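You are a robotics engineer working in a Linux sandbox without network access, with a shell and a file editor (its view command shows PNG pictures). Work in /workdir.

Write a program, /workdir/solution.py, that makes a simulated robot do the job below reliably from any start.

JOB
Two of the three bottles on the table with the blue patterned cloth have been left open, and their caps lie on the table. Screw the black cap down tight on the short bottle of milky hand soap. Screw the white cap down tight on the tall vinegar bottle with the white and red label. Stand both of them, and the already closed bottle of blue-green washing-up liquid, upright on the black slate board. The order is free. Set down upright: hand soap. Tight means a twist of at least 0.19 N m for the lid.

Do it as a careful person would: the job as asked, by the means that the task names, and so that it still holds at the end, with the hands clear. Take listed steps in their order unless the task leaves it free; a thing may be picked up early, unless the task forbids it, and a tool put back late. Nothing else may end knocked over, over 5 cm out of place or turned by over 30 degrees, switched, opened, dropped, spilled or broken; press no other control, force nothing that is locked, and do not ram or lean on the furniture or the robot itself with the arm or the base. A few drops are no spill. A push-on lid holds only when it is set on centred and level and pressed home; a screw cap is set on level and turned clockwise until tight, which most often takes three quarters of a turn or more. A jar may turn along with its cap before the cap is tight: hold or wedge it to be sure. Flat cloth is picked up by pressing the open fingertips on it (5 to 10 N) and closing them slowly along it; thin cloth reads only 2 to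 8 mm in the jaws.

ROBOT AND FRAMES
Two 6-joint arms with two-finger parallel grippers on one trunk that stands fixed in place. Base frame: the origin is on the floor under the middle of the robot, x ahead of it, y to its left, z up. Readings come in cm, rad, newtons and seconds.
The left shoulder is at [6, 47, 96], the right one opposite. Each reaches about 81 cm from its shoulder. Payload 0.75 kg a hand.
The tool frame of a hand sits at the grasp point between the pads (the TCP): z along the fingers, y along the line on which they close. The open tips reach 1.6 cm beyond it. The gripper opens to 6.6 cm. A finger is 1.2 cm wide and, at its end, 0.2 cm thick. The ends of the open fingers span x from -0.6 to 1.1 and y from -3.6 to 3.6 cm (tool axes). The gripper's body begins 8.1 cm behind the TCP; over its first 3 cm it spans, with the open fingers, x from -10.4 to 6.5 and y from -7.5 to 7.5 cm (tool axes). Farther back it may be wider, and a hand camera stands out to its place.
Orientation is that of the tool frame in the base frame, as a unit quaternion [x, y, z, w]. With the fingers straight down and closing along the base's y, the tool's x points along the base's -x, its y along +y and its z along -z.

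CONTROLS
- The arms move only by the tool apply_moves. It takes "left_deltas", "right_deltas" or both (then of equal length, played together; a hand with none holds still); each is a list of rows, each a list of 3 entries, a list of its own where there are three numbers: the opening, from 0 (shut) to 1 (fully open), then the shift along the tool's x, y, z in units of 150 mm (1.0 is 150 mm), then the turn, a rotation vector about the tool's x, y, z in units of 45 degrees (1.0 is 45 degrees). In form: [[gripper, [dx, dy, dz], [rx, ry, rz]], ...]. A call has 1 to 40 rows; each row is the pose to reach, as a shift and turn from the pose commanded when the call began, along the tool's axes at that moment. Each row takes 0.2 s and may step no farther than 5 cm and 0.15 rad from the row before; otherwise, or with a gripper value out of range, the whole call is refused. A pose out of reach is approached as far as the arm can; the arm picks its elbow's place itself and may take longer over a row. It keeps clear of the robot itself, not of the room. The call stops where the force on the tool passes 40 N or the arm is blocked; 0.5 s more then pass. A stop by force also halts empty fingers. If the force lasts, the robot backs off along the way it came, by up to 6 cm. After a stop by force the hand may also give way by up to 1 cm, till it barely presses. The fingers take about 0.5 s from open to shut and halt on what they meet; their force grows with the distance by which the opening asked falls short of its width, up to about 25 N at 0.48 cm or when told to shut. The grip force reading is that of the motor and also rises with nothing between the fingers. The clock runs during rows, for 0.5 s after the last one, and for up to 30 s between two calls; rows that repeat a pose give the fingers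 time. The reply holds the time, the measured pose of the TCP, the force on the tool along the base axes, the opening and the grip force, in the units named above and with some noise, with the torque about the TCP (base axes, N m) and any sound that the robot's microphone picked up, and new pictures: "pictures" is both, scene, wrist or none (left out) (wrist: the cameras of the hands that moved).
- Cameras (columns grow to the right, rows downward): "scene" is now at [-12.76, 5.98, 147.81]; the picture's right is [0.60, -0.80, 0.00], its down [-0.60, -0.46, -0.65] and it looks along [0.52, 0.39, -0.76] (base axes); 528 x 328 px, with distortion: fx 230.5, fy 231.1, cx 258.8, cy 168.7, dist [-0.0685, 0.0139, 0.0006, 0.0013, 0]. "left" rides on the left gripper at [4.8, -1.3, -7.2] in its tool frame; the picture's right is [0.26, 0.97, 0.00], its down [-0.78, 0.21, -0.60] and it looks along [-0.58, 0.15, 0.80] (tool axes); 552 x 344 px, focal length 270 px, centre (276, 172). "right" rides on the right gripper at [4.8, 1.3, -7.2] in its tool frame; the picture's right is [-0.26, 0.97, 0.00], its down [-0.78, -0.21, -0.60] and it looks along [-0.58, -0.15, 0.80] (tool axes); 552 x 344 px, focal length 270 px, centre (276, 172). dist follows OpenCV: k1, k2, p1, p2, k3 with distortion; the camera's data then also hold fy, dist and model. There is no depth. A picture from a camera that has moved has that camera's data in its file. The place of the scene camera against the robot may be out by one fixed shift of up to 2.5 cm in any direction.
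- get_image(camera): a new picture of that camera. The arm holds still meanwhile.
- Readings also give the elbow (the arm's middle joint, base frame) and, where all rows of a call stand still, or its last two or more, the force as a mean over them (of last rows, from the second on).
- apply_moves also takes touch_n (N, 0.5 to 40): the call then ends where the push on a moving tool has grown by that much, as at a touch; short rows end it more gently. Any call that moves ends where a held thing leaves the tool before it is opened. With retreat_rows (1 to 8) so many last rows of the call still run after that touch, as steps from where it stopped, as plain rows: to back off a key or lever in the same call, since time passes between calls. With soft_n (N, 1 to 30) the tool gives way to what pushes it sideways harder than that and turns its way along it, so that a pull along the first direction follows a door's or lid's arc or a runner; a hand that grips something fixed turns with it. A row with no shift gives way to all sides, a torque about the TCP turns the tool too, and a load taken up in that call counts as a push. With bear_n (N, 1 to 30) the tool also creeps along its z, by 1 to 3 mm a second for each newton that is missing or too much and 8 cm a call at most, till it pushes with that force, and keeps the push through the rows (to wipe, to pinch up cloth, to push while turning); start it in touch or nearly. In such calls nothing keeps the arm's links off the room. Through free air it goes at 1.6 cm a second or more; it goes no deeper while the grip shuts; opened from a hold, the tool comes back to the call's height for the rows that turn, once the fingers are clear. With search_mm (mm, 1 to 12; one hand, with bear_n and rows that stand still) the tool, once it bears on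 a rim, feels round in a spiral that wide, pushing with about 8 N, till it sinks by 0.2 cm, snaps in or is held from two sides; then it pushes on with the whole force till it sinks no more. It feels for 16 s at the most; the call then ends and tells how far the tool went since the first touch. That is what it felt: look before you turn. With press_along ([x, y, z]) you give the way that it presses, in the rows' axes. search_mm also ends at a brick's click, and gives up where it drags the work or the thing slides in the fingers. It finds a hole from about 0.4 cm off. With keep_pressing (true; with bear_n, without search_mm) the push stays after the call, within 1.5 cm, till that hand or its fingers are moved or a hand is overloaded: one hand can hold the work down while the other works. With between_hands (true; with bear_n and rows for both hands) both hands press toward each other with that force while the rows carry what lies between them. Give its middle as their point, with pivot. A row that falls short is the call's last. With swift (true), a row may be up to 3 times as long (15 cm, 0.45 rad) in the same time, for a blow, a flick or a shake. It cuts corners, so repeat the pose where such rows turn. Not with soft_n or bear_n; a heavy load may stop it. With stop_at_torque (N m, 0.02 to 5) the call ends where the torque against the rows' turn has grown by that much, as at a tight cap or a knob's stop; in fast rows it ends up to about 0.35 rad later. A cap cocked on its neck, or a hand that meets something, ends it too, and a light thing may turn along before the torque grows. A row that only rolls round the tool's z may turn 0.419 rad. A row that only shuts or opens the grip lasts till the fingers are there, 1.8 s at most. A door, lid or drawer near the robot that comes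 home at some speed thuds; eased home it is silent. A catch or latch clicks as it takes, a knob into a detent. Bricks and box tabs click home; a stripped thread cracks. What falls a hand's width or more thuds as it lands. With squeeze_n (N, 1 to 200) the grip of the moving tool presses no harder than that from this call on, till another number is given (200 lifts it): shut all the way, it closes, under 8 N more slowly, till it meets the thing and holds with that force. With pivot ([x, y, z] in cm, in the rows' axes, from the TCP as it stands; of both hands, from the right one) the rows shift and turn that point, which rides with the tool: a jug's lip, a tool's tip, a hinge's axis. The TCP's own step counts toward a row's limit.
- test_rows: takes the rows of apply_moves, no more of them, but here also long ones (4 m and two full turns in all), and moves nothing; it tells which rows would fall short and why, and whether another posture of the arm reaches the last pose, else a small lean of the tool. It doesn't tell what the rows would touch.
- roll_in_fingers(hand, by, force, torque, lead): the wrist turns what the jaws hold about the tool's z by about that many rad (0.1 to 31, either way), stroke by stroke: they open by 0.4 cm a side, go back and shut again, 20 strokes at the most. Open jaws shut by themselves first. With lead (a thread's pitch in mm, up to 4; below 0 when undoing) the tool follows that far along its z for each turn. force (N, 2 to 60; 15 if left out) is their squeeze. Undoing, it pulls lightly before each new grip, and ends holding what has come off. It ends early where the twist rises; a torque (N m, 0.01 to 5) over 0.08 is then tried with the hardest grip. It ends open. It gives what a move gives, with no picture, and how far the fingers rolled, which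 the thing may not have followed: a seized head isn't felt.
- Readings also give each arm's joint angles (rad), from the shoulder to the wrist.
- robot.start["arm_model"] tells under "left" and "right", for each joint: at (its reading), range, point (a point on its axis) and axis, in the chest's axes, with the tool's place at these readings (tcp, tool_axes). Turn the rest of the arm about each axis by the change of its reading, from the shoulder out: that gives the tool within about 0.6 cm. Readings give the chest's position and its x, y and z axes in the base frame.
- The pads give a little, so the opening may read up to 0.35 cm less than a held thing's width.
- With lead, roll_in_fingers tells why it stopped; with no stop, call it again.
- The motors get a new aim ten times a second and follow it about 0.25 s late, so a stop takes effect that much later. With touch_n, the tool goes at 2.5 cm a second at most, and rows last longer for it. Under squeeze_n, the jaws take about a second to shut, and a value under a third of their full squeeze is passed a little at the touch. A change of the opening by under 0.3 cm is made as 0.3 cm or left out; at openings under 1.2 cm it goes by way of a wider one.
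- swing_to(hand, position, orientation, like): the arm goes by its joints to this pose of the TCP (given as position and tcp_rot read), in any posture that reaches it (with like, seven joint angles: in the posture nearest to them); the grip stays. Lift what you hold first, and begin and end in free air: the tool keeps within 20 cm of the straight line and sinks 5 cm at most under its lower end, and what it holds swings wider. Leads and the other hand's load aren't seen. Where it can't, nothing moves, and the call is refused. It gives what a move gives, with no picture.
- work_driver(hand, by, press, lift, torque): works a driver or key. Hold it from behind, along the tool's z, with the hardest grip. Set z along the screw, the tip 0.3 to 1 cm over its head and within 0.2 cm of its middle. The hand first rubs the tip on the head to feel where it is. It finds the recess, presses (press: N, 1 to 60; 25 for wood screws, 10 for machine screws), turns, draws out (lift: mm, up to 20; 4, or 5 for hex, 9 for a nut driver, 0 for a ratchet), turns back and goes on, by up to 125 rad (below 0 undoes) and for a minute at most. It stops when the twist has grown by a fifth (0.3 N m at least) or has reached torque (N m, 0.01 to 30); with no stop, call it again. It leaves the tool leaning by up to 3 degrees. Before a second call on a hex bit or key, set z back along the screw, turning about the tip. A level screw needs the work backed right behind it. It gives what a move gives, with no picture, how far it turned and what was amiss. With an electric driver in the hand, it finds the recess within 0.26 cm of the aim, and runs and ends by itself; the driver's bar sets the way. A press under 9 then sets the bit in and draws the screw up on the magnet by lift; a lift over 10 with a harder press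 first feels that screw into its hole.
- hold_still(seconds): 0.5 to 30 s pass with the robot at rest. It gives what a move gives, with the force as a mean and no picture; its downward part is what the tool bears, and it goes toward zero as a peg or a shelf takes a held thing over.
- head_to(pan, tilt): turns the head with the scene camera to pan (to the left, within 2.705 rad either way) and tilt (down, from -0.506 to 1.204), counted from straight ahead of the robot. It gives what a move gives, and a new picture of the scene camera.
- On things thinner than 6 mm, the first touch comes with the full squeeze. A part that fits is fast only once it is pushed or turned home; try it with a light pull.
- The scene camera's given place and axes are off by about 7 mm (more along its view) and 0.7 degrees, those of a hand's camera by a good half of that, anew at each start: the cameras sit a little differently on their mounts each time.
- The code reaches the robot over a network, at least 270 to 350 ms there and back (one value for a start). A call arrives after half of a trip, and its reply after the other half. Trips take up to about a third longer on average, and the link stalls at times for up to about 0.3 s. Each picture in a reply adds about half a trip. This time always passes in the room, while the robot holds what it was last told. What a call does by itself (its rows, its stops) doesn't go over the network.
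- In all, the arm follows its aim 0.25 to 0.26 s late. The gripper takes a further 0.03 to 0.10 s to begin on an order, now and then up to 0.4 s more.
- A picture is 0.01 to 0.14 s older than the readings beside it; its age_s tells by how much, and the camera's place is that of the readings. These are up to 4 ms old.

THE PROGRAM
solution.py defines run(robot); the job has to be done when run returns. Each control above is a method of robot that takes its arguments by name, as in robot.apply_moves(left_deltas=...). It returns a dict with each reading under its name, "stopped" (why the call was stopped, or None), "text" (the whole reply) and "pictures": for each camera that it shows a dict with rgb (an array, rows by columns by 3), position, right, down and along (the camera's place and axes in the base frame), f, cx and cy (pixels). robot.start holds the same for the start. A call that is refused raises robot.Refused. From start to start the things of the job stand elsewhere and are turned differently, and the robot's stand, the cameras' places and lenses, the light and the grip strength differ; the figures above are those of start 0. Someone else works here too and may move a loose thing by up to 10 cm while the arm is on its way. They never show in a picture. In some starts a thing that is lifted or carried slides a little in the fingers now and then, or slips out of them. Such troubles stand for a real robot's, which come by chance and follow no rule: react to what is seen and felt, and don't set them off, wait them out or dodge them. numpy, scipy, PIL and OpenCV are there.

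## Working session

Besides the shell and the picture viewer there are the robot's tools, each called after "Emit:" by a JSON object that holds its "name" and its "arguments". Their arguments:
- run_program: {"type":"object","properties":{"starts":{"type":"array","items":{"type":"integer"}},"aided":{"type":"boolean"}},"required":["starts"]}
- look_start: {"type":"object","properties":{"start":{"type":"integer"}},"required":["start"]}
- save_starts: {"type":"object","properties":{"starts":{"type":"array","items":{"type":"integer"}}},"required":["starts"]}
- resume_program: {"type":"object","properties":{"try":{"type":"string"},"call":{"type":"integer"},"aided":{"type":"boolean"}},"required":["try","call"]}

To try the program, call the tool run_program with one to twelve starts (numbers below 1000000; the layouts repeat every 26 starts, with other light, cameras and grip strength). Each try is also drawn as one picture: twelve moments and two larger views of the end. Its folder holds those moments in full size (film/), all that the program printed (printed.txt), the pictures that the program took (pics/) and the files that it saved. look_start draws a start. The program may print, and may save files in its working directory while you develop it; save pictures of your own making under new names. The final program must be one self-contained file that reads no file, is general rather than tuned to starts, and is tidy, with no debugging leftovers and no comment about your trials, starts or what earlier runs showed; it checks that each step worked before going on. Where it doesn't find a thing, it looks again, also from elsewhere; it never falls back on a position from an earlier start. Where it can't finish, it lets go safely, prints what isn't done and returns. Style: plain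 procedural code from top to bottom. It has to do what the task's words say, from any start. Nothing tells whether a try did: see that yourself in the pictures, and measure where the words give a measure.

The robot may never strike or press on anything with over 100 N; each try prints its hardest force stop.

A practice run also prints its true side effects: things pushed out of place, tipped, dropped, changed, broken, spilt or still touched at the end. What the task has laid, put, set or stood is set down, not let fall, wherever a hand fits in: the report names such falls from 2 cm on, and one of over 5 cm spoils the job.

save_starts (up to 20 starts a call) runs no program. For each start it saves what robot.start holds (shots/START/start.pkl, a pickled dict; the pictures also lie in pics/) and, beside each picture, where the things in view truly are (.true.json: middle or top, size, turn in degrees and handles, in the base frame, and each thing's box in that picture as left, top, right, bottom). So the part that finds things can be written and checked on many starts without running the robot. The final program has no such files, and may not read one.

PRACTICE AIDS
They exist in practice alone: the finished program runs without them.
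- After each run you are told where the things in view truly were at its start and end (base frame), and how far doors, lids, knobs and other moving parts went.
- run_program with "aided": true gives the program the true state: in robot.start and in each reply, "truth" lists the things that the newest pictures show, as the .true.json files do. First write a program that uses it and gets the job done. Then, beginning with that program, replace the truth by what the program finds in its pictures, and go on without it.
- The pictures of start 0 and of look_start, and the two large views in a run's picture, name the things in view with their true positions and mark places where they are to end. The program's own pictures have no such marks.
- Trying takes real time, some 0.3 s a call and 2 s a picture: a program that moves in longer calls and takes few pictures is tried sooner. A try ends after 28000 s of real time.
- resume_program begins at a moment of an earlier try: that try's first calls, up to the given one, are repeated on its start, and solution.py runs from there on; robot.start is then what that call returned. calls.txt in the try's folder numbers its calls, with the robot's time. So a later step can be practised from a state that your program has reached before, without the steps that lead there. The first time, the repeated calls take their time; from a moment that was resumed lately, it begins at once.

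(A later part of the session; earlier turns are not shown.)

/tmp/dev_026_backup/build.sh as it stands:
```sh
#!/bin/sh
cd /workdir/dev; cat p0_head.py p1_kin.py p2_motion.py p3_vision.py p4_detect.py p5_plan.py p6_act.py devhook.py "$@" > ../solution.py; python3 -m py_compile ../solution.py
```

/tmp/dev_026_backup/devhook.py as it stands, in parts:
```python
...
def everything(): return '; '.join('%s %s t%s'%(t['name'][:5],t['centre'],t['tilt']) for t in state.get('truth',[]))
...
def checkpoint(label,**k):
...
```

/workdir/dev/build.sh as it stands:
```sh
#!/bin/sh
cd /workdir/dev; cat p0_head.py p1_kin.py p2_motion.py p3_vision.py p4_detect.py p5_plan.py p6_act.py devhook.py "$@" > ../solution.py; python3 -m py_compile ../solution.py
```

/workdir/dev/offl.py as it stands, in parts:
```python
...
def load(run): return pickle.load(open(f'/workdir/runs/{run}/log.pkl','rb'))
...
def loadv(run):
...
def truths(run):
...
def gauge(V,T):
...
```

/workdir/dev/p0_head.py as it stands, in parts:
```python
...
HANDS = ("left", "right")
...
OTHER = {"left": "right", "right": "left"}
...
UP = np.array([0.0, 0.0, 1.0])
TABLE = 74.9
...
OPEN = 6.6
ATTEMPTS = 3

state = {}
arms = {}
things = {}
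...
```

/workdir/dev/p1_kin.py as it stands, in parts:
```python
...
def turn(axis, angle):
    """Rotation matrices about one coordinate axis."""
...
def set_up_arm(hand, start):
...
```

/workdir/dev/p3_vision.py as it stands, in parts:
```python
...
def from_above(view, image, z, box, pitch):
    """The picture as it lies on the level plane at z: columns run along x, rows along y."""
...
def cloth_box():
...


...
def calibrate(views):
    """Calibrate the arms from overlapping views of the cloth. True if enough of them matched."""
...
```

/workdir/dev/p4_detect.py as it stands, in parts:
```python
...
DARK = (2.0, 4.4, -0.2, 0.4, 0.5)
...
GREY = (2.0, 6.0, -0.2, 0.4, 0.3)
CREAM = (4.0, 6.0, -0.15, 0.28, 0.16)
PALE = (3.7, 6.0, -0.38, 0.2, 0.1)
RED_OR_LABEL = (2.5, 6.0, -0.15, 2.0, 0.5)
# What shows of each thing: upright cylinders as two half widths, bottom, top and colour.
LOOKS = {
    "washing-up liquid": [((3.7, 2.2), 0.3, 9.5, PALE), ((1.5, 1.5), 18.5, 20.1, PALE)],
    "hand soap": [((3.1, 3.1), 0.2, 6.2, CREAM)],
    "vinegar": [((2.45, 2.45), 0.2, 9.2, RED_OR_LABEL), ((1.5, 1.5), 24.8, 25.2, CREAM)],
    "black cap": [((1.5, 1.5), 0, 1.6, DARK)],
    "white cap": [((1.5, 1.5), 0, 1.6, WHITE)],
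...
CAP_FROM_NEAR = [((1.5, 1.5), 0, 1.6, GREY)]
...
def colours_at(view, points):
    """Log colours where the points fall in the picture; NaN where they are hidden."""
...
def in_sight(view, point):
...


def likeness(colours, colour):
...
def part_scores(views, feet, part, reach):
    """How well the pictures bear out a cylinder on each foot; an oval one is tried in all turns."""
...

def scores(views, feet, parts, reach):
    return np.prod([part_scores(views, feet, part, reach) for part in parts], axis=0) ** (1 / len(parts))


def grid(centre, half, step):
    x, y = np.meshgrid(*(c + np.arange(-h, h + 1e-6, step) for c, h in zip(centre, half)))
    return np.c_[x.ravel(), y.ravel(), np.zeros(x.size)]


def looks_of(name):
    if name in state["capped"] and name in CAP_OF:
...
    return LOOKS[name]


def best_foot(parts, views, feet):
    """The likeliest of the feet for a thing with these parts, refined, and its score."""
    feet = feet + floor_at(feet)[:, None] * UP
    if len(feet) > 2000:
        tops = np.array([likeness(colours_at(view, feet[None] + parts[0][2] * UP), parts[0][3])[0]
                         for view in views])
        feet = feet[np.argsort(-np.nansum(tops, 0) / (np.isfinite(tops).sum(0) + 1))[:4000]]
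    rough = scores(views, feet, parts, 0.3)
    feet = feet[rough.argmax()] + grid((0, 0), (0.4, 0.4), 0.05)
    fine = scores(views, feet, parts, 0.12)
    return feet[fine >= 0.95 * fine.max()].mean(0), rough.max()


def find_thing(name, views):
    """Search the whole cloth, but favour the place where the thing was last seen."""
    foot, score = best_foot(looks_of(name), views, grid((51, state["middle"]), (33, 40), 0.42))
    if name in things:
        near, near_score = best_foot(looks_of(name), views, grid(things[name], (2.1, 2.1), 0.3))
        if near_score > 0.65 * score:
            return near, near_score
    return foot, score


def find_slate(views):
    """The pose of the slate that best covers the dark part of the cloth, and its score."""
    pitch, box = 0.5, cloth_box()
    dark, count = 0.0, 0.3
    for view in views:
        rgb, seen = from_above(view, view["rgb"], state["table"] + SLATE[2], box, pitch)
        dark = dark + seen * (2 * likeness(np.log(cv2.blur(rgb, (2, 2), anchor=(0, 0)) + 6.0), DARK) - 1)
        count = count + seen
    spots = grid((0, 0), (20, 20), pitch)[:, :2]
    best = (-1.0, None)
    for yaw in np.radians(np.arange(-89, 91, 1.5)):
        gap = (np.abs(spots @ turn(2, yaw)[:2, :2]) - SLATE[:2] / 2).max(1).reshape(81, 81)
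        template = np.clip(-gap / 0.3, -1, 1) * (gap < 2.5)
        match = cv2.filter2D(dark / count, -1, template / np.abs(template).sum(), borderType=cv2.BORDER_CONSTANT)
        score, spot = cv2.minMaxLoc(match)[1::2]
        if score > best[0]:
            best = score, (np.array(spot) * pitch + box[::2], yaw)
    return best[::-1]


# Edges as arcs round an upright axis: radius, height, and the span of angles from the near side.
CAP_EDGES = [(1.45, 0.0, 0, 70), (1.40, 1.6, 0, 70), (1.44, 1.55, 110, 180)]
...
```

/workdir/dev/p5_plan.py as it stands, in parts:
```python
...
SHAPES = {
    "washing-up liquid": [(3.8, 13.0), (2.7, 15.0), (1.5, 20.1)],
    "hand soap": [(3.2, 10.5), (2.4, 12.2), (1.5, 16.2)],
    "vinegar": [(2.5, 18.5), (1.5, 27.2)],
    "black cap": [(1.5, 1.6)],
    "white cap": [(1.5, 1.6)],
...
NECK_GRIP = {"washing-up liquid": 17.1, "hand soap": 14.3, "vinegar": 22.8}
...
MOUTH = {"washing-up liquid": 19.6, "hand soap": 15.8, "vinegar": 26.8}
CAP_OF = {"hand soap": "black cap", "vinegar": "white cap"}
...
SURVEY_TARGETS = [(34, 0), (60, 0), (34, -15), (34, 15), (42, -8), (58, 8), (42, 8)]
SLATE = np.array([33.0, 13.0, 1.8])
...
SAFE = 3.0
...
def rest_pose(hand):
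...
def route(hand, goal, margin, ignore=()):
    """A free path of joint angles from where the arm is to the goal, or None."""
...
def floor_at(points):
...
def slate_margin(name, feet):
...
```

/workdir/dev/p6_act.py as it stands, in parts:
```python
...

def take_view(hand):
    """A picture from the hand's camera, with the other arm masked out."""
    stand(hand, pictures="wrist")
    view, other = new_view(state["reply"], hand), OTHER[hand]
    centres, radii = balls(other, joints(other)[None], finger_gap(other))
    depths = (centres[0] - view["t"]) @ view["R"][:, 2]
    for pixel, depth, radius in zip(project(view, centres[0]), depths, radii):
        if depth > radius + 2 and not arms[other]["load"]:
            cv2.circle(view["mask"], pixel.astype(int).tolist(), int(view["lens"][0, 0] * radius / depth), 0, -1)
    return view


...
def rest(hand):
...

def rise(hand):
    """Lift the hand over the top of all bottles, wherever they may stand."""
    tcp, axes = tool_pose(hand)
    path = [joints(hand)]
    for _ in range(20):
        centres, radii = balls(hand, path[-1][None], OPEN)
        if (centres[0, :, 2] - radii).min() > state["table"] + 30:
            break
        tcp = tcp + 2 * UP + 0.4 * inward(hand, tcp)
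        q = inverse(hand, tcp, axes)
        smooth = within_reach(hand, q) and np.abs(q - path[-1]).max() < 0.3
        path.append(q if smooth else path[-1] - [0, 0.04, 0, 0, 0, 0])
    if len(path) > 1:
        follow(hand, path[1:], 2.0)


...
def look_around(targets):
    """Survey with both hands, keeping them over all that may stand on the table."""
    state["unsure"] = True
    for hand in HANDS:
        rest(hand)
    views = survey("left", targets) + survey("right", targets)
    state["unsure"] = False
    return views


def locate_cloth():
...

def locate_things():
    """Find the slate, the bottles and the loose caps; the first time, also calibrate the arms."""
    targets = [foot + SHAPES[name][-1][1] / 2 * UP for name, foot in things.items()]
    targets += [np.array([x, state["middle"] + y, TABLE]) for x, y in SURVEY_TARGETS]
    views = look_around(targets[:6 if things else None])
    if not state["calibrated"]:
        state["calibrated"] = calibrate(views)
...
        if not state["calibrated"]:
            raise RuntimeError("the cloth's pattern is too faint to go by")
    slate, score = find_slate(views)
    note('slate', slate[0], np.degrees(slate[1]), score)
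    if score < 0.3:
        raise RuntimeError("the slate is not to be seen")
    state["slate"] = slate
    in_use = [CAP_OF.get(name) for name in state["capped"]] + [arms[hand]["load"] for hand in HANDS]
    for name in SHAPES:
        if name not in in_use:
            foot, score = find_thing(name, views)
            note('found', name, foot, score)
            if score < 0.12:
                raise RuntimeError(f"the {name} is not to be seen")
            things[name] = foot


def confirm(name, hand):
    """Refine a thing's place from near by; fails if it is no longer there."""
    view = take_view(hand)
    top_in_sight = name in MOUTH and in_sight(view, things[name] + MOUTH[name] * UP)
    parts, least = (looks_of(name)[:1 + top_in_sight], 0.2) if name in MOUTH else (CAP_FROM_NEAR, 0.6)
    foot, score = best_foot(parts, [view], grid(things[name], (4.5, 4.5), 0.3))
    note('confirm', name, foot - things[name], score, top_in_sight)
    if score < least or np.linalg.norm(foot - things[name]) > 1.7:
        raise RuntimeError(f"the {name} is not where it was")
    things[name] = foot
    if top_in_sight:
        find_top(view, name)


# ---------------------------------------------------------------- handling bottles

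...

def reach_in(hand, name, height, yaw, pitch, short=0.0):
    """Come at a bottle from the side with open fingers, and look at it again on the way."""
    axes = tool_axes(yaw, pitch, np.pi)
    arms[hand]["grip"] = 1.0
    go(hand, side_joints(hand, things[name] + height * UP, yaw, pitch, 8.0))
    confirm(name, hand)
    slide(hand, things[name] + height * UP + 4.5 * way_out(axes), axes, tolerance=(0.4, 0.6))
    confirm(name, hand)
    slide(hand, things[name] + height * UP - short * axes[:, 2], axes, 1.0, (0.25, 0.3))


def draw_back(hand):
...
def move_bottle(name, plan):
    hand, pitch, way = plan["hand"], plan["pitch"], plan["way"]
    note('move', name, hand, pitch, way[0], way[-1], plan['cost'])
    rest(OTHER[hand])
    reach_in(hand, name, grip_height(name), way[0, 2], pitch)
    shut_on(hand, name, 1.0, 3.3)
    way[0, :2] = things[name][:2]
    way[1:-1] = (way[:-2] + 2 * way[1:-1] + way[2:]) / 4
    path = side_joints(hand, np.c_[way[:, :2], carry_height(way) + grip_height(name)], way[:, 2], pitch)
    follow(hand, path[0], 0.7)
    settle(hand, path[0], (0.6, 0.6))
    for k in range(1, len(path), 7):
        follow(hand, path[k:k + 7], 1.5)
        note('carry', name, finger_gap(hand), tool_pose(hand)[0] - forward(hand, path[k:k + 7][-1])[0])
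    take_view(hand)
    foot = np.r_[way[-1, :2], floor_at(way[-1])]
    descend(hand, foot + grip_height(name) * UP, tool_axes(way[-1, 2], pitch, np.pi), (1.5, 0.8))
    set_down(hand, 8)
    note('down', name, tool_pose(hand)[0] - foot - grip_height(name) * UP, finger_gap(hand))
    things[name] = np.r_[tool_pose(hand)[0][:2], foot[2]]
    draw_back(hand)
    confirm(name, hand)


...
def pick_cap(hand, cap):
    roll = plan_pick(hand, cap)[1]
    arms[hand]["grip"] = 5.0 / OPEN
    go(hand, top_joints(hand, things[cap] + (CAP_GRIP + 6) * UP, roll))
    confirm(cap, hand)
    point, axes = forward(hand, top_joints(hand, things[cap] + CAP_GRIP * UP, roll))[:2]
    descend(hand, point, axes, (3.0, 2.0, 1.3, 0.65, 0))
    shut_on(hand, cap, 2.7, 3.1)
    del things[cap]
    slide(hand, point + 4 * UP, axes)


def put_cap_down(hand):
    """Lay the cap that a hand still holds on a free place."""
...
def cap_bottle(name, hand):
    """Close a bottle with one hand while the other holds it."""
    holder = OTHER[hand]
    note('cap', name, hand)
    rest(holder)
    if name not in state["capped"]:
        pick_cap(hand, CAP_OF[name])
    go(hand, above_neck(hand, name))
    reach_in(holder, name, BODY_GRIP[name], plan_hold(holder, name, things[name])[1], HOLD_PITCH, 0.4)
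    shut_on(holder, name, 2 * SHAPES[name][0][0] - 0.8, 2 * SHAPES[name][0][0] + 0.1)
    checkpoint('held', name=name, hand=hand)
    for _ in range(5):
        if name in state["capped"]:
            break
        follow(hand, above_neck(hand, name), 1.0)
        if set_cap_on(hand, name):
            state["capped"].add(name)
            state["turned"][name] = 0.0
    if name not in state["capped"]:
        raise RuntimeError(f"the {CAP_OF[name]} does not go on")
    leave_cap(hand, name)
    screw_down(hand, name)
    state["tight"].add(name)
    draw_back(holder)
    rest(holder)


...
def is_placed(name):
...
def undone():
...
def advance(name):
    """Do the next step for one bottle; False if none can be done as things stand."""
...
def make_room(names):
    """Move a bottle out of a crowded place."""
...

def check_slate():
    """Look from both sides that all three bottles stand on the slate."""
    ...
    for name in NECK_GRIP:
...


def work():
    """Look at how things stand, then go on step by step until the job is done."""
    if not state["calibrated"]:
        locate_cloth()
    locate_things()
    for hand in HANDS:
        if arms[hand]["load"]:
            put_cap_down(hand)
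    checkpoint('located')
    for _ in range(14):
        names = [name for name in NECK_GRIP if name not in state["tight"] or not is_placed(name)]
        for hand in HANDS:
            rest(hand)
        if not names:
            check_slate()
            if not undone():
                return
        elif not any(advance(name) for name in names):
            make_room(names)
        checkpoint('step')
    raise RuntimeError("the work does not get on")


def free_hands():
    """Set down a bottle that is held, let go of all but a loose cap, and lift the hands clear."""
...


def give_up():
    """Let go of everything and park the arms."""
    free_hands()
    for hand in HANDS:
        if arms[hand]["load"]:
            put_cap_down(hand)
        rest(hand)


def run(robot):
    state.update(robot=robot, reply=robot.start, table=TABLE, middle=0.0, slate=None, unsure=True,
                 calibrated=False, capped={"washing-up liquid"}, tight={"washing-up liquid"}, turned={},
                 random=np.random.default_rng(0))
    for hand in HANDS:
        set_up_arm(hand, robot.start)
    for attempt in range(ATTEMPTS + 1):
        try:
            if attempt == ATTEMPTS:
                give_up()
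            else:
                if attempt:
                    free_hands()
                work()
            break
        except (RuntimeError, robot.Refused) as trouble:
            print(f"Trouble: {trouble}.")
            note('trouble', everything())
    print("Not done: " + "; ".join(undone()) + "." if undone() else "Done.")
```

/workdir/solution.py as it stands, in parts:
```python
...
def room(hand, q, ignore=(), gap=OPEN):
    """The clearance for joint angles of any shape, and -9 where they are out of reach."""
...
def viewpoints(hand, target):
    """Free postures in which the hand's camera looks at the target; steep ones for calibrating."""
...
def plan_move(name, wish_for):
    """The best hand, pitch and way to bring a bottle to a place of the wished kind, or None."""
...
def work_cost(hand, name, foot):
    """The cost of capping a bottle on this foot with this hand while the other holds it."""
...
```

```bash
cd /workdir/dev; python3 - <<'E'
def sub(f,a,b,n=1):
    s=open(f).read(); assert s.count(a)>=1,(f,a); assert n==0 or s.count(a)==n,(f,a,s.count(a)); open(f,'w').write(s.replace(a,b))
s=open('p4_detect.py').read()
a=s.index('def scores('); b=s.index('# Edges as arcs')
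s=s[:a]+'''def scores(views, feet, parts, reach):
    """How well the pictures bear out a thing on each foot: its body, and its top where that shows."""
    body = part_scores(views, feet, parts[0], reach)
    return np.sqrt(body * (0.2 + part_scores(views, feet, parts[1], reach))) if parts[1:] else body


def grid(centre, half, step):
    x, y = np.meshgrid(*(c + np.arange(-h, h + 1e-6, step) for c, h in zip(centre, half)))
    return np.c_[x.ravel(), y.ravel(), np.zeros(x.size)]


def looks_of(name):
    if name in state["capped"] and name in CAP_OF:
        return [LOOKS[name][0], ((1.5, 1.5), MOUTH[name] - 1.2, MOUTH[name] + 0.4, GREY)]
    return LOOKS[name]


def best_foot(parts, views, feet):
    """The likeliest of the feet for a thing with these parts, refined, and its score."""
    feet = feet + floor_at(feet)[:, None] * UP
    if len(views) > 2 and len(feet) > 4000:
        tops = np.array([likeness(colours_at(view, feet[None] + parts[0][2] * UP), parts[0][3])[0]
                         for view in views])
        feet = feet[np.argsort(-np.nansum(tops, 0) / (np.isfinite(tops).sum(0) + 1))[:4000]]
    rough = scores(views, feet, parts, 0.3)
    feet = feet[rough.argmax()] + grid((0, 0), (0.4, 0.4), 0.05)
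    fine = scores(views, feet, parts, 0.12)
    return feet[fine >= 0.95 * fine.max()].mean(0), rough.max()


def vacant(feet, others):
    """Those of the feet on which none of the other things stands."""
    for other in others:
        feet = feet[np.linalg.norm((feet - things[other])[:, :2], axis=1) > LOOKS[other][0][0][1] + 1]
    return feet


def find_thing(name, views, found):
    """Search the whole cloth, but favour the place where the thing was last seen."""
    foot, score = best_foot(looks_of(name), views, vacant(grid((51, state["middle"]), (33, 40), 0.42), found))
    if name in things and np.linalg.norm(foot - things[name]) > 1.5:
        near, near_score = best_foot(looks_of(name), views, grid(things[name], (1.2, 1.2), 0.3))
        note('elsewhere', name, foot, score, near, near_score)
        if near_score > 0.75 * score:
            return near, near_score
    return foot, score


def find_slate(views):
    """The pose of the slate that best covers the dark part of the cloth, or None."""
    pitch, corner = 0.5, cloth_box()[::2]
    dark, count = 0.0, 0.3
    for view in views:
        rgb, seen = from_above(view, view["rgb"], state["table"] + SLATE[2] / 2, cloth_box(), pitch)
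        dark = dark + seen * (2 * likeness(np.log(cv2.GaussianBlur(rgb, (3, 3), 0) + 6.0), DARK) - 1)
        count = count + seen
    spots, yaws, matches = grid((0, 0), (20, 20), pitch)[:, :2], np.radians(np.arange(-90, 90, 1.5)), []
    for yaw in yaws:
        gap = (np.abs(spots @ turn(2, yaw)[:2, :2]) - SLATE[:2] / 2 - 0.3).max(1).reshape(81, 81)
        template = np.clip(-gap / 0.3, -1, 1) * (gap < 2.5)
        matches.append(cv2.filter2D(dark / count, -1, template / np.abs(template).sum(),
                                    borderType=cv2.BORDER_CONSTANT))
    matches = np.array(matches)
    k, row, column = np.unravel_index(matches.argmax(), matches.shape)
    note('slate', np.array([column, row]) * pitch + corner, np.degrees(yaws[k]), matches.max())
    if state["slate"]:
        x, y = np.rint((state["slate"][0] - corner) / pitch).astype(int)
        note('   before', matches[yaws == state["slate"][1], y, x])
        if matches[yaws == state["slate"][1], y, x] > max(matches.max() - 0.15, 0.05):
            return state["slate"]
    return (np.array([column, row]) * pitch + corner, yaws[k]) if matches.max() > 0.25 else None


'''+s[b:]
a=s.index('LOOKS = {'); b=s.index('    "black cap": [((')
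s=s[:a]+'''LOOKS = {
    "hand soap": [((3.1, 3.1), 0.2, 6.2, CREAM)],
    "vinegar": [((2.45, 2.45), 0.2, 9.2, RED_OR_LABEL), ((1.5, 1.5), 24.8, 25.2, CREAM)],
    "washing-up liquid": [((3.7, 2.2), 0.3, 9.5, PALE), ((1.5, 1.5), 18.5, 20.1, PALE)],
'''+s[b:]
open('p4_detect.py','w').write(s)

s=open('p6_act.py').read()
a=s.index('def locate_things'); b=s.index('# ---------------------------------------------------------------- handling bottles')
s=s[:a]+'''def locate_things():
    """Find the slate, the bottles and the loose caps; the first time, also calibrate the arms."""
    targets = [foot + SHAPES[name][-1][1] / 2 * UP for name, foot in things.items()]
    targets += [np.array([x, state["middle"] + y, TABLE]) for x, y in SURVEY_TARGETS]
    views = look_around(targets[:len(SURVEY_TARGETS)])
    if not state["calibrated"]:
        state["calibrated"] = calibrate(views)
        note('calibrated', state["calibrated"], state['middle'], state['table'])
        if not state["calibrated"]:
            raise RuntimeError("the cloth's pattern is too faint to go by")
    slate = find_slate(views)
    if slate is None:
        raise RuntimeError("the slate is not to be seen")
    state["slate"] = slate
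    in_use = [CAP_OF.get(name) for name in state["capped"]] + [arms[hand]["load"] for hand in HANDS]
    names = [name for name in LOOKS if name not in in_use]
    for k, name in enumerate(names):
        foot, score = find_thing(name, views, names[:k])
        note('found', name, foot, score, slate_margin(name, foot))
        if score < 0.15:
            raise RuntimeError(f"the {name} is not to be seen")
        things[name] = foot


def confirm(name, hand):
    """Look from near by that a thing stands where it is thought to; returns the place that is seen."""
    view = take_view(hand)
    if name in MOUTH:
        parts, least = looks_of(name)[:1 + in_sight(view, things[name] + MOUTH[name] * UP)], 0.2
    else:
        parts, least = CAP_FROM_NEAR, 0.6
    foot, score = best_foot(parts, [view], grid(things[name], (0.6, 0.6), 0.3))
    rival = best_foot(parts, [view], vacant(grid(things[name], (10.5, 10.5), 0.3), set(things) - {name}))
    note('confirm', name, foot - things[name], score, len(parts), rival[0] - things[name], rival[1])
    if score < max(least, 0.7 * rival[1]):
        raise RuntimeError(f"the {name} is not where it was")
    return foot


'''+s[b:]
open('p6_act.py','w').write(s)
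sub('p6_act.py','    confirm(cap, hand)\n','    things[cap] = confirm(cap, hand)\n')
sub('p6_act.py','''def rise(hand):''','''def rest_both():
    """Park both arms, first one that has a free way."""
    first = "right" if route("left", rest_pose("left"), SAFE) is None else "left"
    rest(first)
    rest(OTHER[first])


def rise(hand):''')
sub('p6_act.py','''    state["unsure"] = True
    for hand in HANDS:
        rest(hand)
''','''    state["unsure"] = True
    rest_both()
''')
sub('p6_act.py','''    draw_back(holder)
    rest(holder)
''','''    draw_back(holder)
''')
sub('p6_act.py','''    rest(holder)
    if name not in state["capped"]:''','''    if name not in state["capped"]:''')
sub('p6_act.py','''    rest(OTHER[hand])
    reach_in(hand''','''    reach_in(hand''')
s=open('p6_act.py').read()
a=s.index('def check_slate'); b=s.index('def free_hands')
s=s[:a]+'''def work():
    """Look at how things stand and go on step by step, until a fresh look finds nothing left to do."""
    if not state["calibrated"]:
        locate_cloth()
    for _ in range(3):
        locate_things()
        if not undone():
            return
        for hand in HANDS:
            if arms[hand]["load"]:
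                put_cap_down(hand)
        checkpoint('located')
        for _ in range(14):
            rest_both()
            names = [name for name in NECK_GRIP if name not in state["tight"] or not is_placed(name)]
            if not names:
                break
            if not any(advance(name) for name in names):
                make_room(names)
            checkpoint('step')
    raise RuntimeError("the work does not get on")


'''+s[b:]
a=s.index('def give_up'); 
s=s[:a]+'''def give_up():
    """Let go of everything and park the arms."""
    free_hands()
    for hand in HANDS:
        if arms[hand]["load"]:
            put_cap_down(hand)
    rest_both()


def run(robot):
    state.update(robot=robot, reply=robot.start, table=TABLE, middle=0.0, slate=None, unsure=True,
                 calibrated=False, capped={"washing-up liquid"}, tight={"washing-up liquid"}, turned={},
                 random=np.random.default_rng(0))
    for hand in HANDS:
        set_up_arm(hand, robot.start)
    for attempt in range(ATTEMPTS):
        try:
            if attempt:
                free_hands()
            work()
            print("Done.")
            return
        except (RuntimeError, robot.Refused) as trouble:
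            print(f"Trouble: {trouble}.")
            note('trouble', everything())
    try:
        give_up()
    except (RuntimeError, robot.Refused) as trouble:
        print(f"Trouble while letting go: {trouble}.")
    print("Not done: " + "; ".join(undone() or ["the last look did not bear out the result"]) + ".")
'''
open('p6_act.py','w').write(s)
sub('p6_act.py','''    take_view(hand)
    foot = np.r_[way''','''    foot = np.r_[way''')
E
cat > t_loc.py <<'E'
from offl import *
import itertools
LINES=[]
def note(*a): LINES.append(' '.join('%.2f'%x if isinstance(x,(float,np.floating)) else str(x) for x in a))
for run in sys.argv[1:]:
    V=loadv(run); T=truths(run); g=gauge(V,T); state['slate']=None; things.clear()
    for G in [list(x) for k,x in itertools.groupby(V,lambda v:v['by']=='look_around/survey') if k]:
        if len(G)<6: continue
        t=T[G[-1]['call']]; t0=time.time(); state['capped']=G[-1]['capped']; LINES.clear()
        things.clear(); things.update({k:t[k]+g for k in G[-1]['things'] if k in t})
        s=find_slate(G); state['slate']=s; out='slate %s'%(s[0]-t['slate'][:2]-g[:2])
        names=[n for n in LOOKS if n not in [CAP_OF.get(k) for k in state['capped']] and n in t and (n in things or not things)]
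        for k,n in enumerate(names):
            f,sc=find_thing(n,G,names[:k]); things[n]=f; out+=' | %s %.2f e%.1f'%(n[:5],sc,np.linalg.norm((f-t[n]-g)[:2]))
        print(run,G[-1]['call'],len(G),out,'%.0fs'%(time.time()-t0)); print('        ',' ;'.join(LINES))
E
(timeout 570 python3 t_loc.py 026_start3 026_start5 026_start6 026_start7 025_start0 025_start4 > /tmp/a.txt 2>&1 &  timeout 570 python3 t_loc.py 026_start8 026_start9 026_start10 026_start11 025_start1 025_start2 > /tmp/b.txt 2>&1; wait); cat /tmp/a.txt /tmp/b.txt
```

```text
slate [63.5  9.5] 6.000000000000001 0.766021846253226
026_start3 31 13 slate [0.58 0.51] | hand  0.59 e0.1 | vineg 0.49 e0.2 | washi 0.41 e0.0 | black 0.43 e0.2 | white 0.69 e0.2 12s
         
slate [63. 10.] 6.000000000000001 0.20230323104326361
   before [0.18]
026_start3 227 6 slate [0.58 0.51] | hand  0.42 e0.4 | vineg 0.67 e0.3 | washi 0.27 e0.2 5s
         
slate [62.  -4.5] 1.5000000000000002 0.8292650295809297
026_start5 33 14 slate [0.13 0.55] | hand  0.62 e0.2 | vineg 0.61 e0.2 | washi 0.43 e0.2 | black 0.53 e0.2 | white 0.59 e0.1 13s
         
slate [62.  -4.5] -1.5000000000000002 0.2409257998135721
   before [0.23]
026_start5 215 6 slate [0.13 0.55] | hand  0.57 e0.2 | vineg 0.68 e0.2 | washi 0.35 e0.2 5s
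         
slate [ 63.5 -11. ] 1.5000000000000002 0.7503133036702915
026_start6 34 14 slate [0.29 0.83] | hand  0.60 e0.1 | vineg 0.58 e0.2 | washi 0.52 e0.2 | black 0.55 e0.2 | white 0.58 e0.2 13s
         
slate [ 63.5 -11. ] 1.5000000000000002 0.29906130419797705
   before [0.3]
026_start6 229 6 slate [0.29 0.83] | hand  0.51 e0.2 | vineg 0.70 e0.2 | washi 0.35 e0.2 5s
         
slate [60.5 -2. ] -9.0 0.7296962027288931
026_start7 33 14 slate [-0.12  0.69] | hand  0.66 e0.1 | vineg 0.54 e0.2 | washi 0.46 e0.1 | black 0.45 e0.2 | white 0.67 e0.2 14s
         
slate [60.5 -2. ] -10.5 0.4709108736999941
   before [0.47]
026_start7 129 12 slate [-0.12  0.69] | hand  0.64 e0.2 | vineg 0.72 e0.1 | washi 0.39 e0.5 | white 0.78 e0.2 12s
         
slate [60.5 -2. ] -7.499999999999999 0.22587563401037952
   before [0.23]
026_start7 242 6 slate [-0.12  0.69] | hand  0.57 e0.2 | vineg 0.74 e0.2 | washi 0.53 e0.3 6s
         
slate [68. 18.] 9.0 0.6298663404773356
025_start0 32 13 slate [0.29 0.77] | hand  0.57 e0.1 | vineg 0.60 e0.1 | washi 0.48 e0.1 | black 0.45 e0.1 | white 0.81 e0.2 13s
         
slate [67.5 17.5] 9.0 0.4680787808062294
   before [0.47]
025_start0 155 12 slate [0.29 0.77] | hand  0.56 e0.1 | vineg 0.51 e0.1 | washi 0.32 e0.8 | white 0.68 e0.1 12s
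         
slate [67.5 17.5] 7.499999999999999 0.3755757846967833
   before [0.36]
025_start0 194 13 slate [0.29 0.77] | hand  0.56 e0.1 | vineg 0.60 e0.1 | washi 0.26 e0.3 | white 0.77 e0.1 14s
         
slate [68. 18.] 9.0 0.5246812717272373
   before [0.52]
025_start0 231 12 slate [0.29 0.77] | hand  0.52 e0.1 | vineg 0.57 e0.1 | washi 0.28 e0.2 | white 0.68 e0.1 11s
         
slate [58.   5.5] 1.5000000000000002 0.8034830278354239
025_start4 34 14 slate [0.14 0.69] | hand  0.61 e0.1 | vineg 0.48 e0.2 | washi 0.52 e0.1 | black 0.58 e0.0 | white 0.59 e0.1 13s
         
slate [58.   5.5] 1.5000000000000002 0.46017676397132273
   before [0.46]
025_start4 209 14 slate [0.14 0.69] | hand  0.64 e0.3 | vineg 0.57 e0.2 | washi 0.20 e1.0 13s
         
slate [57.5  5.5] 1.5000000000000002 0.4061238648400197
   before [0.4]
025_start4 259 14 slate [0.14 0.69] | hand  0.62 e0.2 | vineg 0.69 e0.2 | washi 0.27 e0.1 | white 0.69 e0.1 14s
         
slate [57.5  5.5] 1.5000000000000002 0.3350170983144545
   before [0.33]
025_start4 300 14 slate [0.14 0.69] | hand  0.54 e0.3 | vineg 0.67 e0.2 | washi 0.26 e0.4 | white 0.73 e0.1 12s
         
slate [63.5 13. ] 6.000000000000001 0.7672129949006858
026_start8 31 13 slate [-0.18  0.27] | hand  0.61 e0.0 | vineg 0.58 e0.0 | washi 0.54 e0.1 | black 0.32 e0.1 | white 0.64 e0.1 13s
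         
slate [49. 20.] -63.0 0.16612961762202744
   before [0.13]
026_start8 222 6 slate [-0.18  0.27] | hand  0.47 e0.2 | vineg 0.57 e0.1 | washi 0.28 e0.2 5s
         
slate [59.  6.] -1.5000000000000002 0.8209445848336191
026_start9 49 18 slate [0.4  0.83] | hand  0.53 e0.1 | vineg 0.51 e0.1 | washi 0.51 e0.1 | black 0.57 e0.1 | white 0.69 e0.1 13s
         
slate [58.5  6. ] 1.5000000000000002 0.28086634835601093
   before [0.27]
026_start9 255 12 slate [0.4  0.83] | hand  0.50 e0.4 | vineg 0.57 e0.2 | washi 0.29 e0.4 11s
         
slate [65.   9.5] -1.5000000000000002 0.6946918205790523
026_start10 31 13 slate [-0.08  0.56] | hand  0.66 e0.1 | vineg 0.60 e0.1 | washi 0.50 e0.1 | black 0.57 e0.1 | white 0.59 e0.0 12s
         
slate [65.   9.5] -1.5000000000000002 0.5367153200316678
   before [0.54]
026_start10 67 12 slate [-0.08  0.56] | hand  0.57 e0.0 | vineg 0.50 e0.0 | washi 0.45 e0.1 | black 0.52 e0.2 | white 0.58 e0.1 11s
         
slate [65. 10.] -1.5000000000000002 0.6680937482579951
   before [0.66]
026_start10 104 12 slate [-0.08  0.56] | hand  0.55 e0.1 | vineg 0.49 e0.1 | washi 0.55 e0.0 | black 0.42 e0.2 | white 0.67 e0.0 11s
         
slate [59.  1.] 1.5000000000000002 0.7381507488317738
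026_start11 33 14 slate [0.43 0.7 ] | hand  0.61 e0.2 | vineg 0.63 e0.2 | washi 0.50 e0.1 | black 0.47 e0.2 | white 0.80 e0.2 13s
         
slate [58.5  1. ] -1.5000000000000002 0.6092408258847397
   before [0.6]
026_start11 143 12 slate [0.43 0.7 ] | hand  0.65 e0.3 | vineg 0.64 e0.1 | washi 0.36 e0.3 | white 0.69 e0.3 11s
         
slate [58.5  1. ] -1.5000000000000002 0.5757557421883694
   before [0.57]
026_start11 180 12 slate [0.43 0.7 ] | hand  0.62 e0.2 | vineg 0.63 e0.1 | washi 0.37 e0.3 | white 0.70 e0.3 11s
         
slate [ 64.  -10.5] -1.5000000000000002 0.7811043032954663
025_start1 33 14 slate [ 0.08 -0.01] | hand  0.46 e0.2 | vineg 0.40 e0.1 | washi 0.39 e0.2 | black 0.57 e0.1 | white 0.66 e0.2 14s
         
slate [ 64. -10.] 1.5000000000000002 0.4039897723868564
   before [0.4]
025_start1 193 14 slate [ 0.08 -0.01] | hand  0.44 e0.3 | vineg 0.50 e0.1 | washi 0.24 e0.5 13s
         
slate [ 64. -10.] -1.5000000000000002 0.3589358797848637
   before [0.35]
elsewhere washing-up liquid [36.44 31.75 74.99] 0.14455185207971677 [ 70.43 -12.24  76.79] 0.196545343810322
025_start1 251 14 slate [ 0.08 -0.01] | hand  0.41 e0.4 | vineg 0.37 e0.1 | washi 0.20 e0.5 13s
         
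slate [ 64. -10.] 1.5000000000000002 0.4302510323642916
   before [0.42]
elsewhere washing-up liquid [20.31 31.78 74.99] 0.1479756459321021 [ 70.15 -12.26  76.79] 0.18555775176470019
025_start1 311 14 slate [ 0.08 -0.01] | hand  0.46 e0.4 | vineg 0.37 e0.2 | washi 0.19 e0.5 14s
         
slate [64.5 10. ] -3.0000000000000004 0.7041115389191651
025_start2 31 13 slate [0.35 0.19] | hand  0.56 e0.1 | vineg 0.44 e0.2 | washi 0.50 e0.1 | black 0.63 e0.1 | white 0.79 e0.1 12s
         
slate [64.5 10.5] -1.5000000000000002 0.403573928815351
   before [0.39]
elsewhere washing-up liquid [ 19.66 -16.37  75.11] 0.12008446136242316 [68.82 10.86 76.91] 0.2386286551552711
025_start2 210 14 slate [0.35 0.19] | hand  0.53 e0.2 | vineg 0.32 e0.2 | washi 0.24 e0.2 12s
         
slate [64. 10.] -3.0000000000000004 0.37473057629131884
   before [0.36]
elsewhere washing-up liquid [64.96 13.06 76.91] 0.1129711898785727 [68.7  10.85 76.91] 0.21751707489734698
025_start2 258 14 slate [0.35 0.19] | hand  0.54 e0.2 | vineg 0.48 e0.3 | washi 0.22 e0.2 | white 0.43 e0.1 12s
         
slate [64. 10.] -3.0000000000000004 0.3966189231415023
   before [0.39]
elsewhere washing-up liquid [70.25  9.74 76.91] 0.24966826572629935 [68.98 10.69 76.91] 0.25311907279398066
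025_start2 308 14 slate [0.35 0.19] | hand  0.57 e0.2 | vineg 0.52 e0.3 | washi 0.25 e0.5 10s
         
```

```bash
cd /workdir/dev; python3 - <<'E'
def sub(f,a,b,n=1):
    s=open(f).read(); assert s.count(a)>=1,(f,a); assert n==0 or s.count(a)==n,(f,a,s.count(a)); open(f,'w').write(s.replace(a,b))
sub('p4_detect.py','SLATE[:2] / 2 - 0.3).max(1)','SLATE[:2] / 2).max(1)')
sub('p4_detect.py','''    rough = scores(views, feet, parts, 0.3)
''','''    feet = feet[np.argsort(-scores(views, feet, parts, 0.3))[:len(feet) // 80 + 1]]
    feet = (feet[:, None] + grid((0, 0), (0.15, 0.15), 0.15)).reshape(-1, 3)
    rough = scores(views, feet, parts, 0.3)
''')
E
cat > t_tf.py <<'E'
from offl import *
import itertools
def note(*a): pass
for run in sys.argv[1:]:
    V=loadv(run); T=truths(run); g=gauge(V,T); state['slate']=None; things.clear()
    G=[w for w in V if not w['things']][-14:]; t=T[G[-1]['call']]; state['capped']={'washing-up liquid'}
    s=find_slate(G); state['slate']=s; out='slate %s %.1f'%(s[0]-t['slate'][:2]-g[:2],np.degrees(s[1]))
    names=list(LOOKS)
    for k,n in enumerate(names):
        f,sc=find_thing(n,G,names[:k]); things[n]=f
        feet=vacant(grid((51,state['middle']),(33,40),0.42),names[:k]); feet=feet[np.linalg.norm((feet-f)[:,:2],axis=1)>2.5]
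        f2,s2=best_foot(looks_of(n),G,feet)
        out+=' | %s %.2f/%.2f'%(n[:5],sc,s2)+(' (%.0f,%.0f)'%(f2[0],f2[1]-state['middle']) if 'cap' in n else '')
    print(run,out)
E
(timeout 570 python3 t_tf.py 026_start3 026_start5 026_start6 026_start7 025_start0 025_start4 > /tmp/a.txt 2>&1 &  timeout 570 python3 t_tf.py 026_start8 026_start9 026_start10 026_start11 025_start1 025_start2 > /tmp/b.txt 2>&1; wait); cat /tmp/a.txt /tmp/b.txt
```

```text
slate [63.5  9.5] 6.000000000000001 0.7684628167609413
026_start3 slate [0.58 0.51] 6.0 | hand  0.60/0.06 | vineg 0.52/0.19 | washi 0.43/0.15 | black 0.48/0.25 (28,-6) | white 0.71/0.24 (75,38)
slate [62.  -4.5] 0.0 0.8672070819381632
026_start5 slate [0.13 0.55] 0.0 | hand  0.64/0.06 | vineg 0.64/0.16 | washi 0.45/0.17 | black 0.53/0.15 (46,2) | white 0.61/0.13 (69,-39)
slate [ 63.5 -11. ] 0.0 0.7510455558292894
026_start6 slate [0.29 0.83] 0.0 | hand  0.63/0.06 | vineg 0.58/0.18 | washi 0.53/0.17 | black 0.75/0.27 (53,5) | white 0.60/0.19 (59,-10)
slate [60.5 -2. ] -7.499999999999999 0.7388441740842046
026_start7 slate [-0.12  0.69] -7.5 | hand  0.66/0.09 | vineg 0.58/0.17 | washi 0.50/0.16 | black 0.45/0.18 (42,40) | white 0.67/0.17 (80,38)
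slate [68. 18.] 9.0 0.6229192761992286
025_start0 slate [0.28 0.78] 9.0 | hand  0.57/0.07 | vineg 0.67/0.18 | washi 0.48/0.18 | black 0.51/0.20 (18,-36) | white 0.81/0.22 (19,38)
slate [58.  5.] 0.0 0.8225036638864447
025_start4 slate [0.14 0.19] 0.0 | hand  0.62/0.07 | vineg 0.58/0.18 | washi 0.54/0.18 | black 0.71/0.27 (84,1) | white 0.62/0.25 (75,38)
slate [64. 13.] 6.000000000000001 0.7831217181263761
026_start8 slate [0.32 0.27] 6.0 | hand  0.62/0.09 | vineg 0.62/0.19 | washi 0.54/0.22 | black 0.40/0.26 (19,37) | white 0.66/0.26 (23,35)
slate [59.  6.] 0.0 0.8522160857068103
026_start9 slate [0.4  0.83] 0.0 | hand  0.52/0.08 | vineg 0.55/0.14 | washi 0.54/0.17 | black 0.67/0.23 (84,5) | white 0.68/0.24 (84,-38)
slate [65.   9.5] 0.0 0.7010845980675101
026_start10 slate [-0.08  0.56] 0.0 | hand  0.69/0.09 | vineg 0.64/0.18 | washi 0.55/0.18 | black 0.66/0.25 (56,5) | white 0.62/0.24 (30,36)
slate [59.  1.] 0.0 0.769347016300259
026_start11 slate [0.43 0.7 ] 0.0 | hand  0.61/0.07 | vineg 0.69/0.17 | washi 0.57/0.19 | black 0.64/0.24 (45,6) | white 0.80/0.41 (74,37)
slate [ 64.5 -10.5] 0.0 0.8321266776820917
025_start1 slate [ 0.57 -0.  ] 0.0 | hand  0.50/0.12 | vineg 0.50/0.18 | washi 0.41/0.15 | black 0.57/0.23 (54,3) | white 0.67/0.16 (81,-3)
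slate [64.5 10. ] 0.0 0.714903850311498
025_start2 slate [0.35 0.19] 0.0 | hand  0.58/0.08 | vineg 0.50/0.15 | washi 0.51/0.19 | black 0.74/0.24 (19,-40) | white 0.80/0.26 (80,39)
```

```bash
cd /workdir/dev; sed -i 's/^ATTEMPTS = 3/ATTEMPTS = 4/' p0_head.py; ./build.sh; python3 -m pyflakes ../solution.py 2>/dev/null | head; cat > /tmp/q.py <<'E'
import sys; sys.path.insert(0,'/workdir/dev')
from offl import *
import offl
run='026_start9'; V=loadv(run); L=load(run); T=truths(run)
def take_view(hand): return v
for c,name in ((52,'washing-up liquid'),(71,'vinegar'),(107,'black cap'),(117,'hand soap'),(221,'vinegar')):
    v=[v for v in V if v['call']==c][0]; things.clear(); things.update(v['things']); state.update(slate=v['slate'],capped=v['capped'],reply=L[c][1]); offl.take_view=take_view
    t=time.time()
    try: offl.confirm(name,v['camera'])
    except RuntimeError as e: print(e)
    print(time.time()-t)
v=[v for v in V if v['call']==52][0]; things.clear(); things.update(v['things']); state.update(reply=L[50][1],unsure=False)
t=time.time(); print(plan_move('washing-up liquid',slate_places)['cost'],work_cost('left','hand soap',things['hand soap']),time.time()-t)
state['unsure']=True; print([len(viewpoints(h,np.array([x,y,TABLE]))) for h in HANDS for x,y in SURVEY_TARGETS])
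for h in HANDS: print(rest_pose(h),room(h,rest_pose(h)[None]))
E
python3 /tmp/q.py; grep -n "joint_error\|dbg" ../solution.py
```

```text
confirm washing-up liquid [ 0.36  0.03 -0.1 ] 0.570323462059662 2 [ 0.36  0.03 -0.1 ] 0.570323462059662
1.095533847808838
confirm vinegar [-0.02  0.08 -0.1 ] 0.7784353649618848 2 [-0.02  0.08 -0.1 ] 0.7784353649618848
0.22668886184692383
confirm black cap [-0.08  0.14 -0.1 ] 0.9999990000010001 1 [-0.08  0.14 -0.1 ] 0.9999990000010001
0.0923614501953125
confirm hand soap [ 0.17  0.3  -0.1 ] 0.9994268555879455 1 [ 0.18  0.3  -0.1 ] 0.9994268555879455
0.1298213005065918
confirm vinegar [ 0.28 -0.08 -0.1 ] 0.4441730495351536 2 [ 1.54  0.58 -0.1 ] 0.5555955711829751
0.1799764633178711
30.726241145416886 inf 3.1396288871765137
[253, 46, 108, 438, 91, 100, 239, 247, 42, 496, 91, 239, 30, 91]
[ 0.07 -0.61  1.89 -0.01  1.63  0.06] [8.64]
[ 0.07 -0.61  1.89 -0.02  1.64  0.07] [8.64]
```

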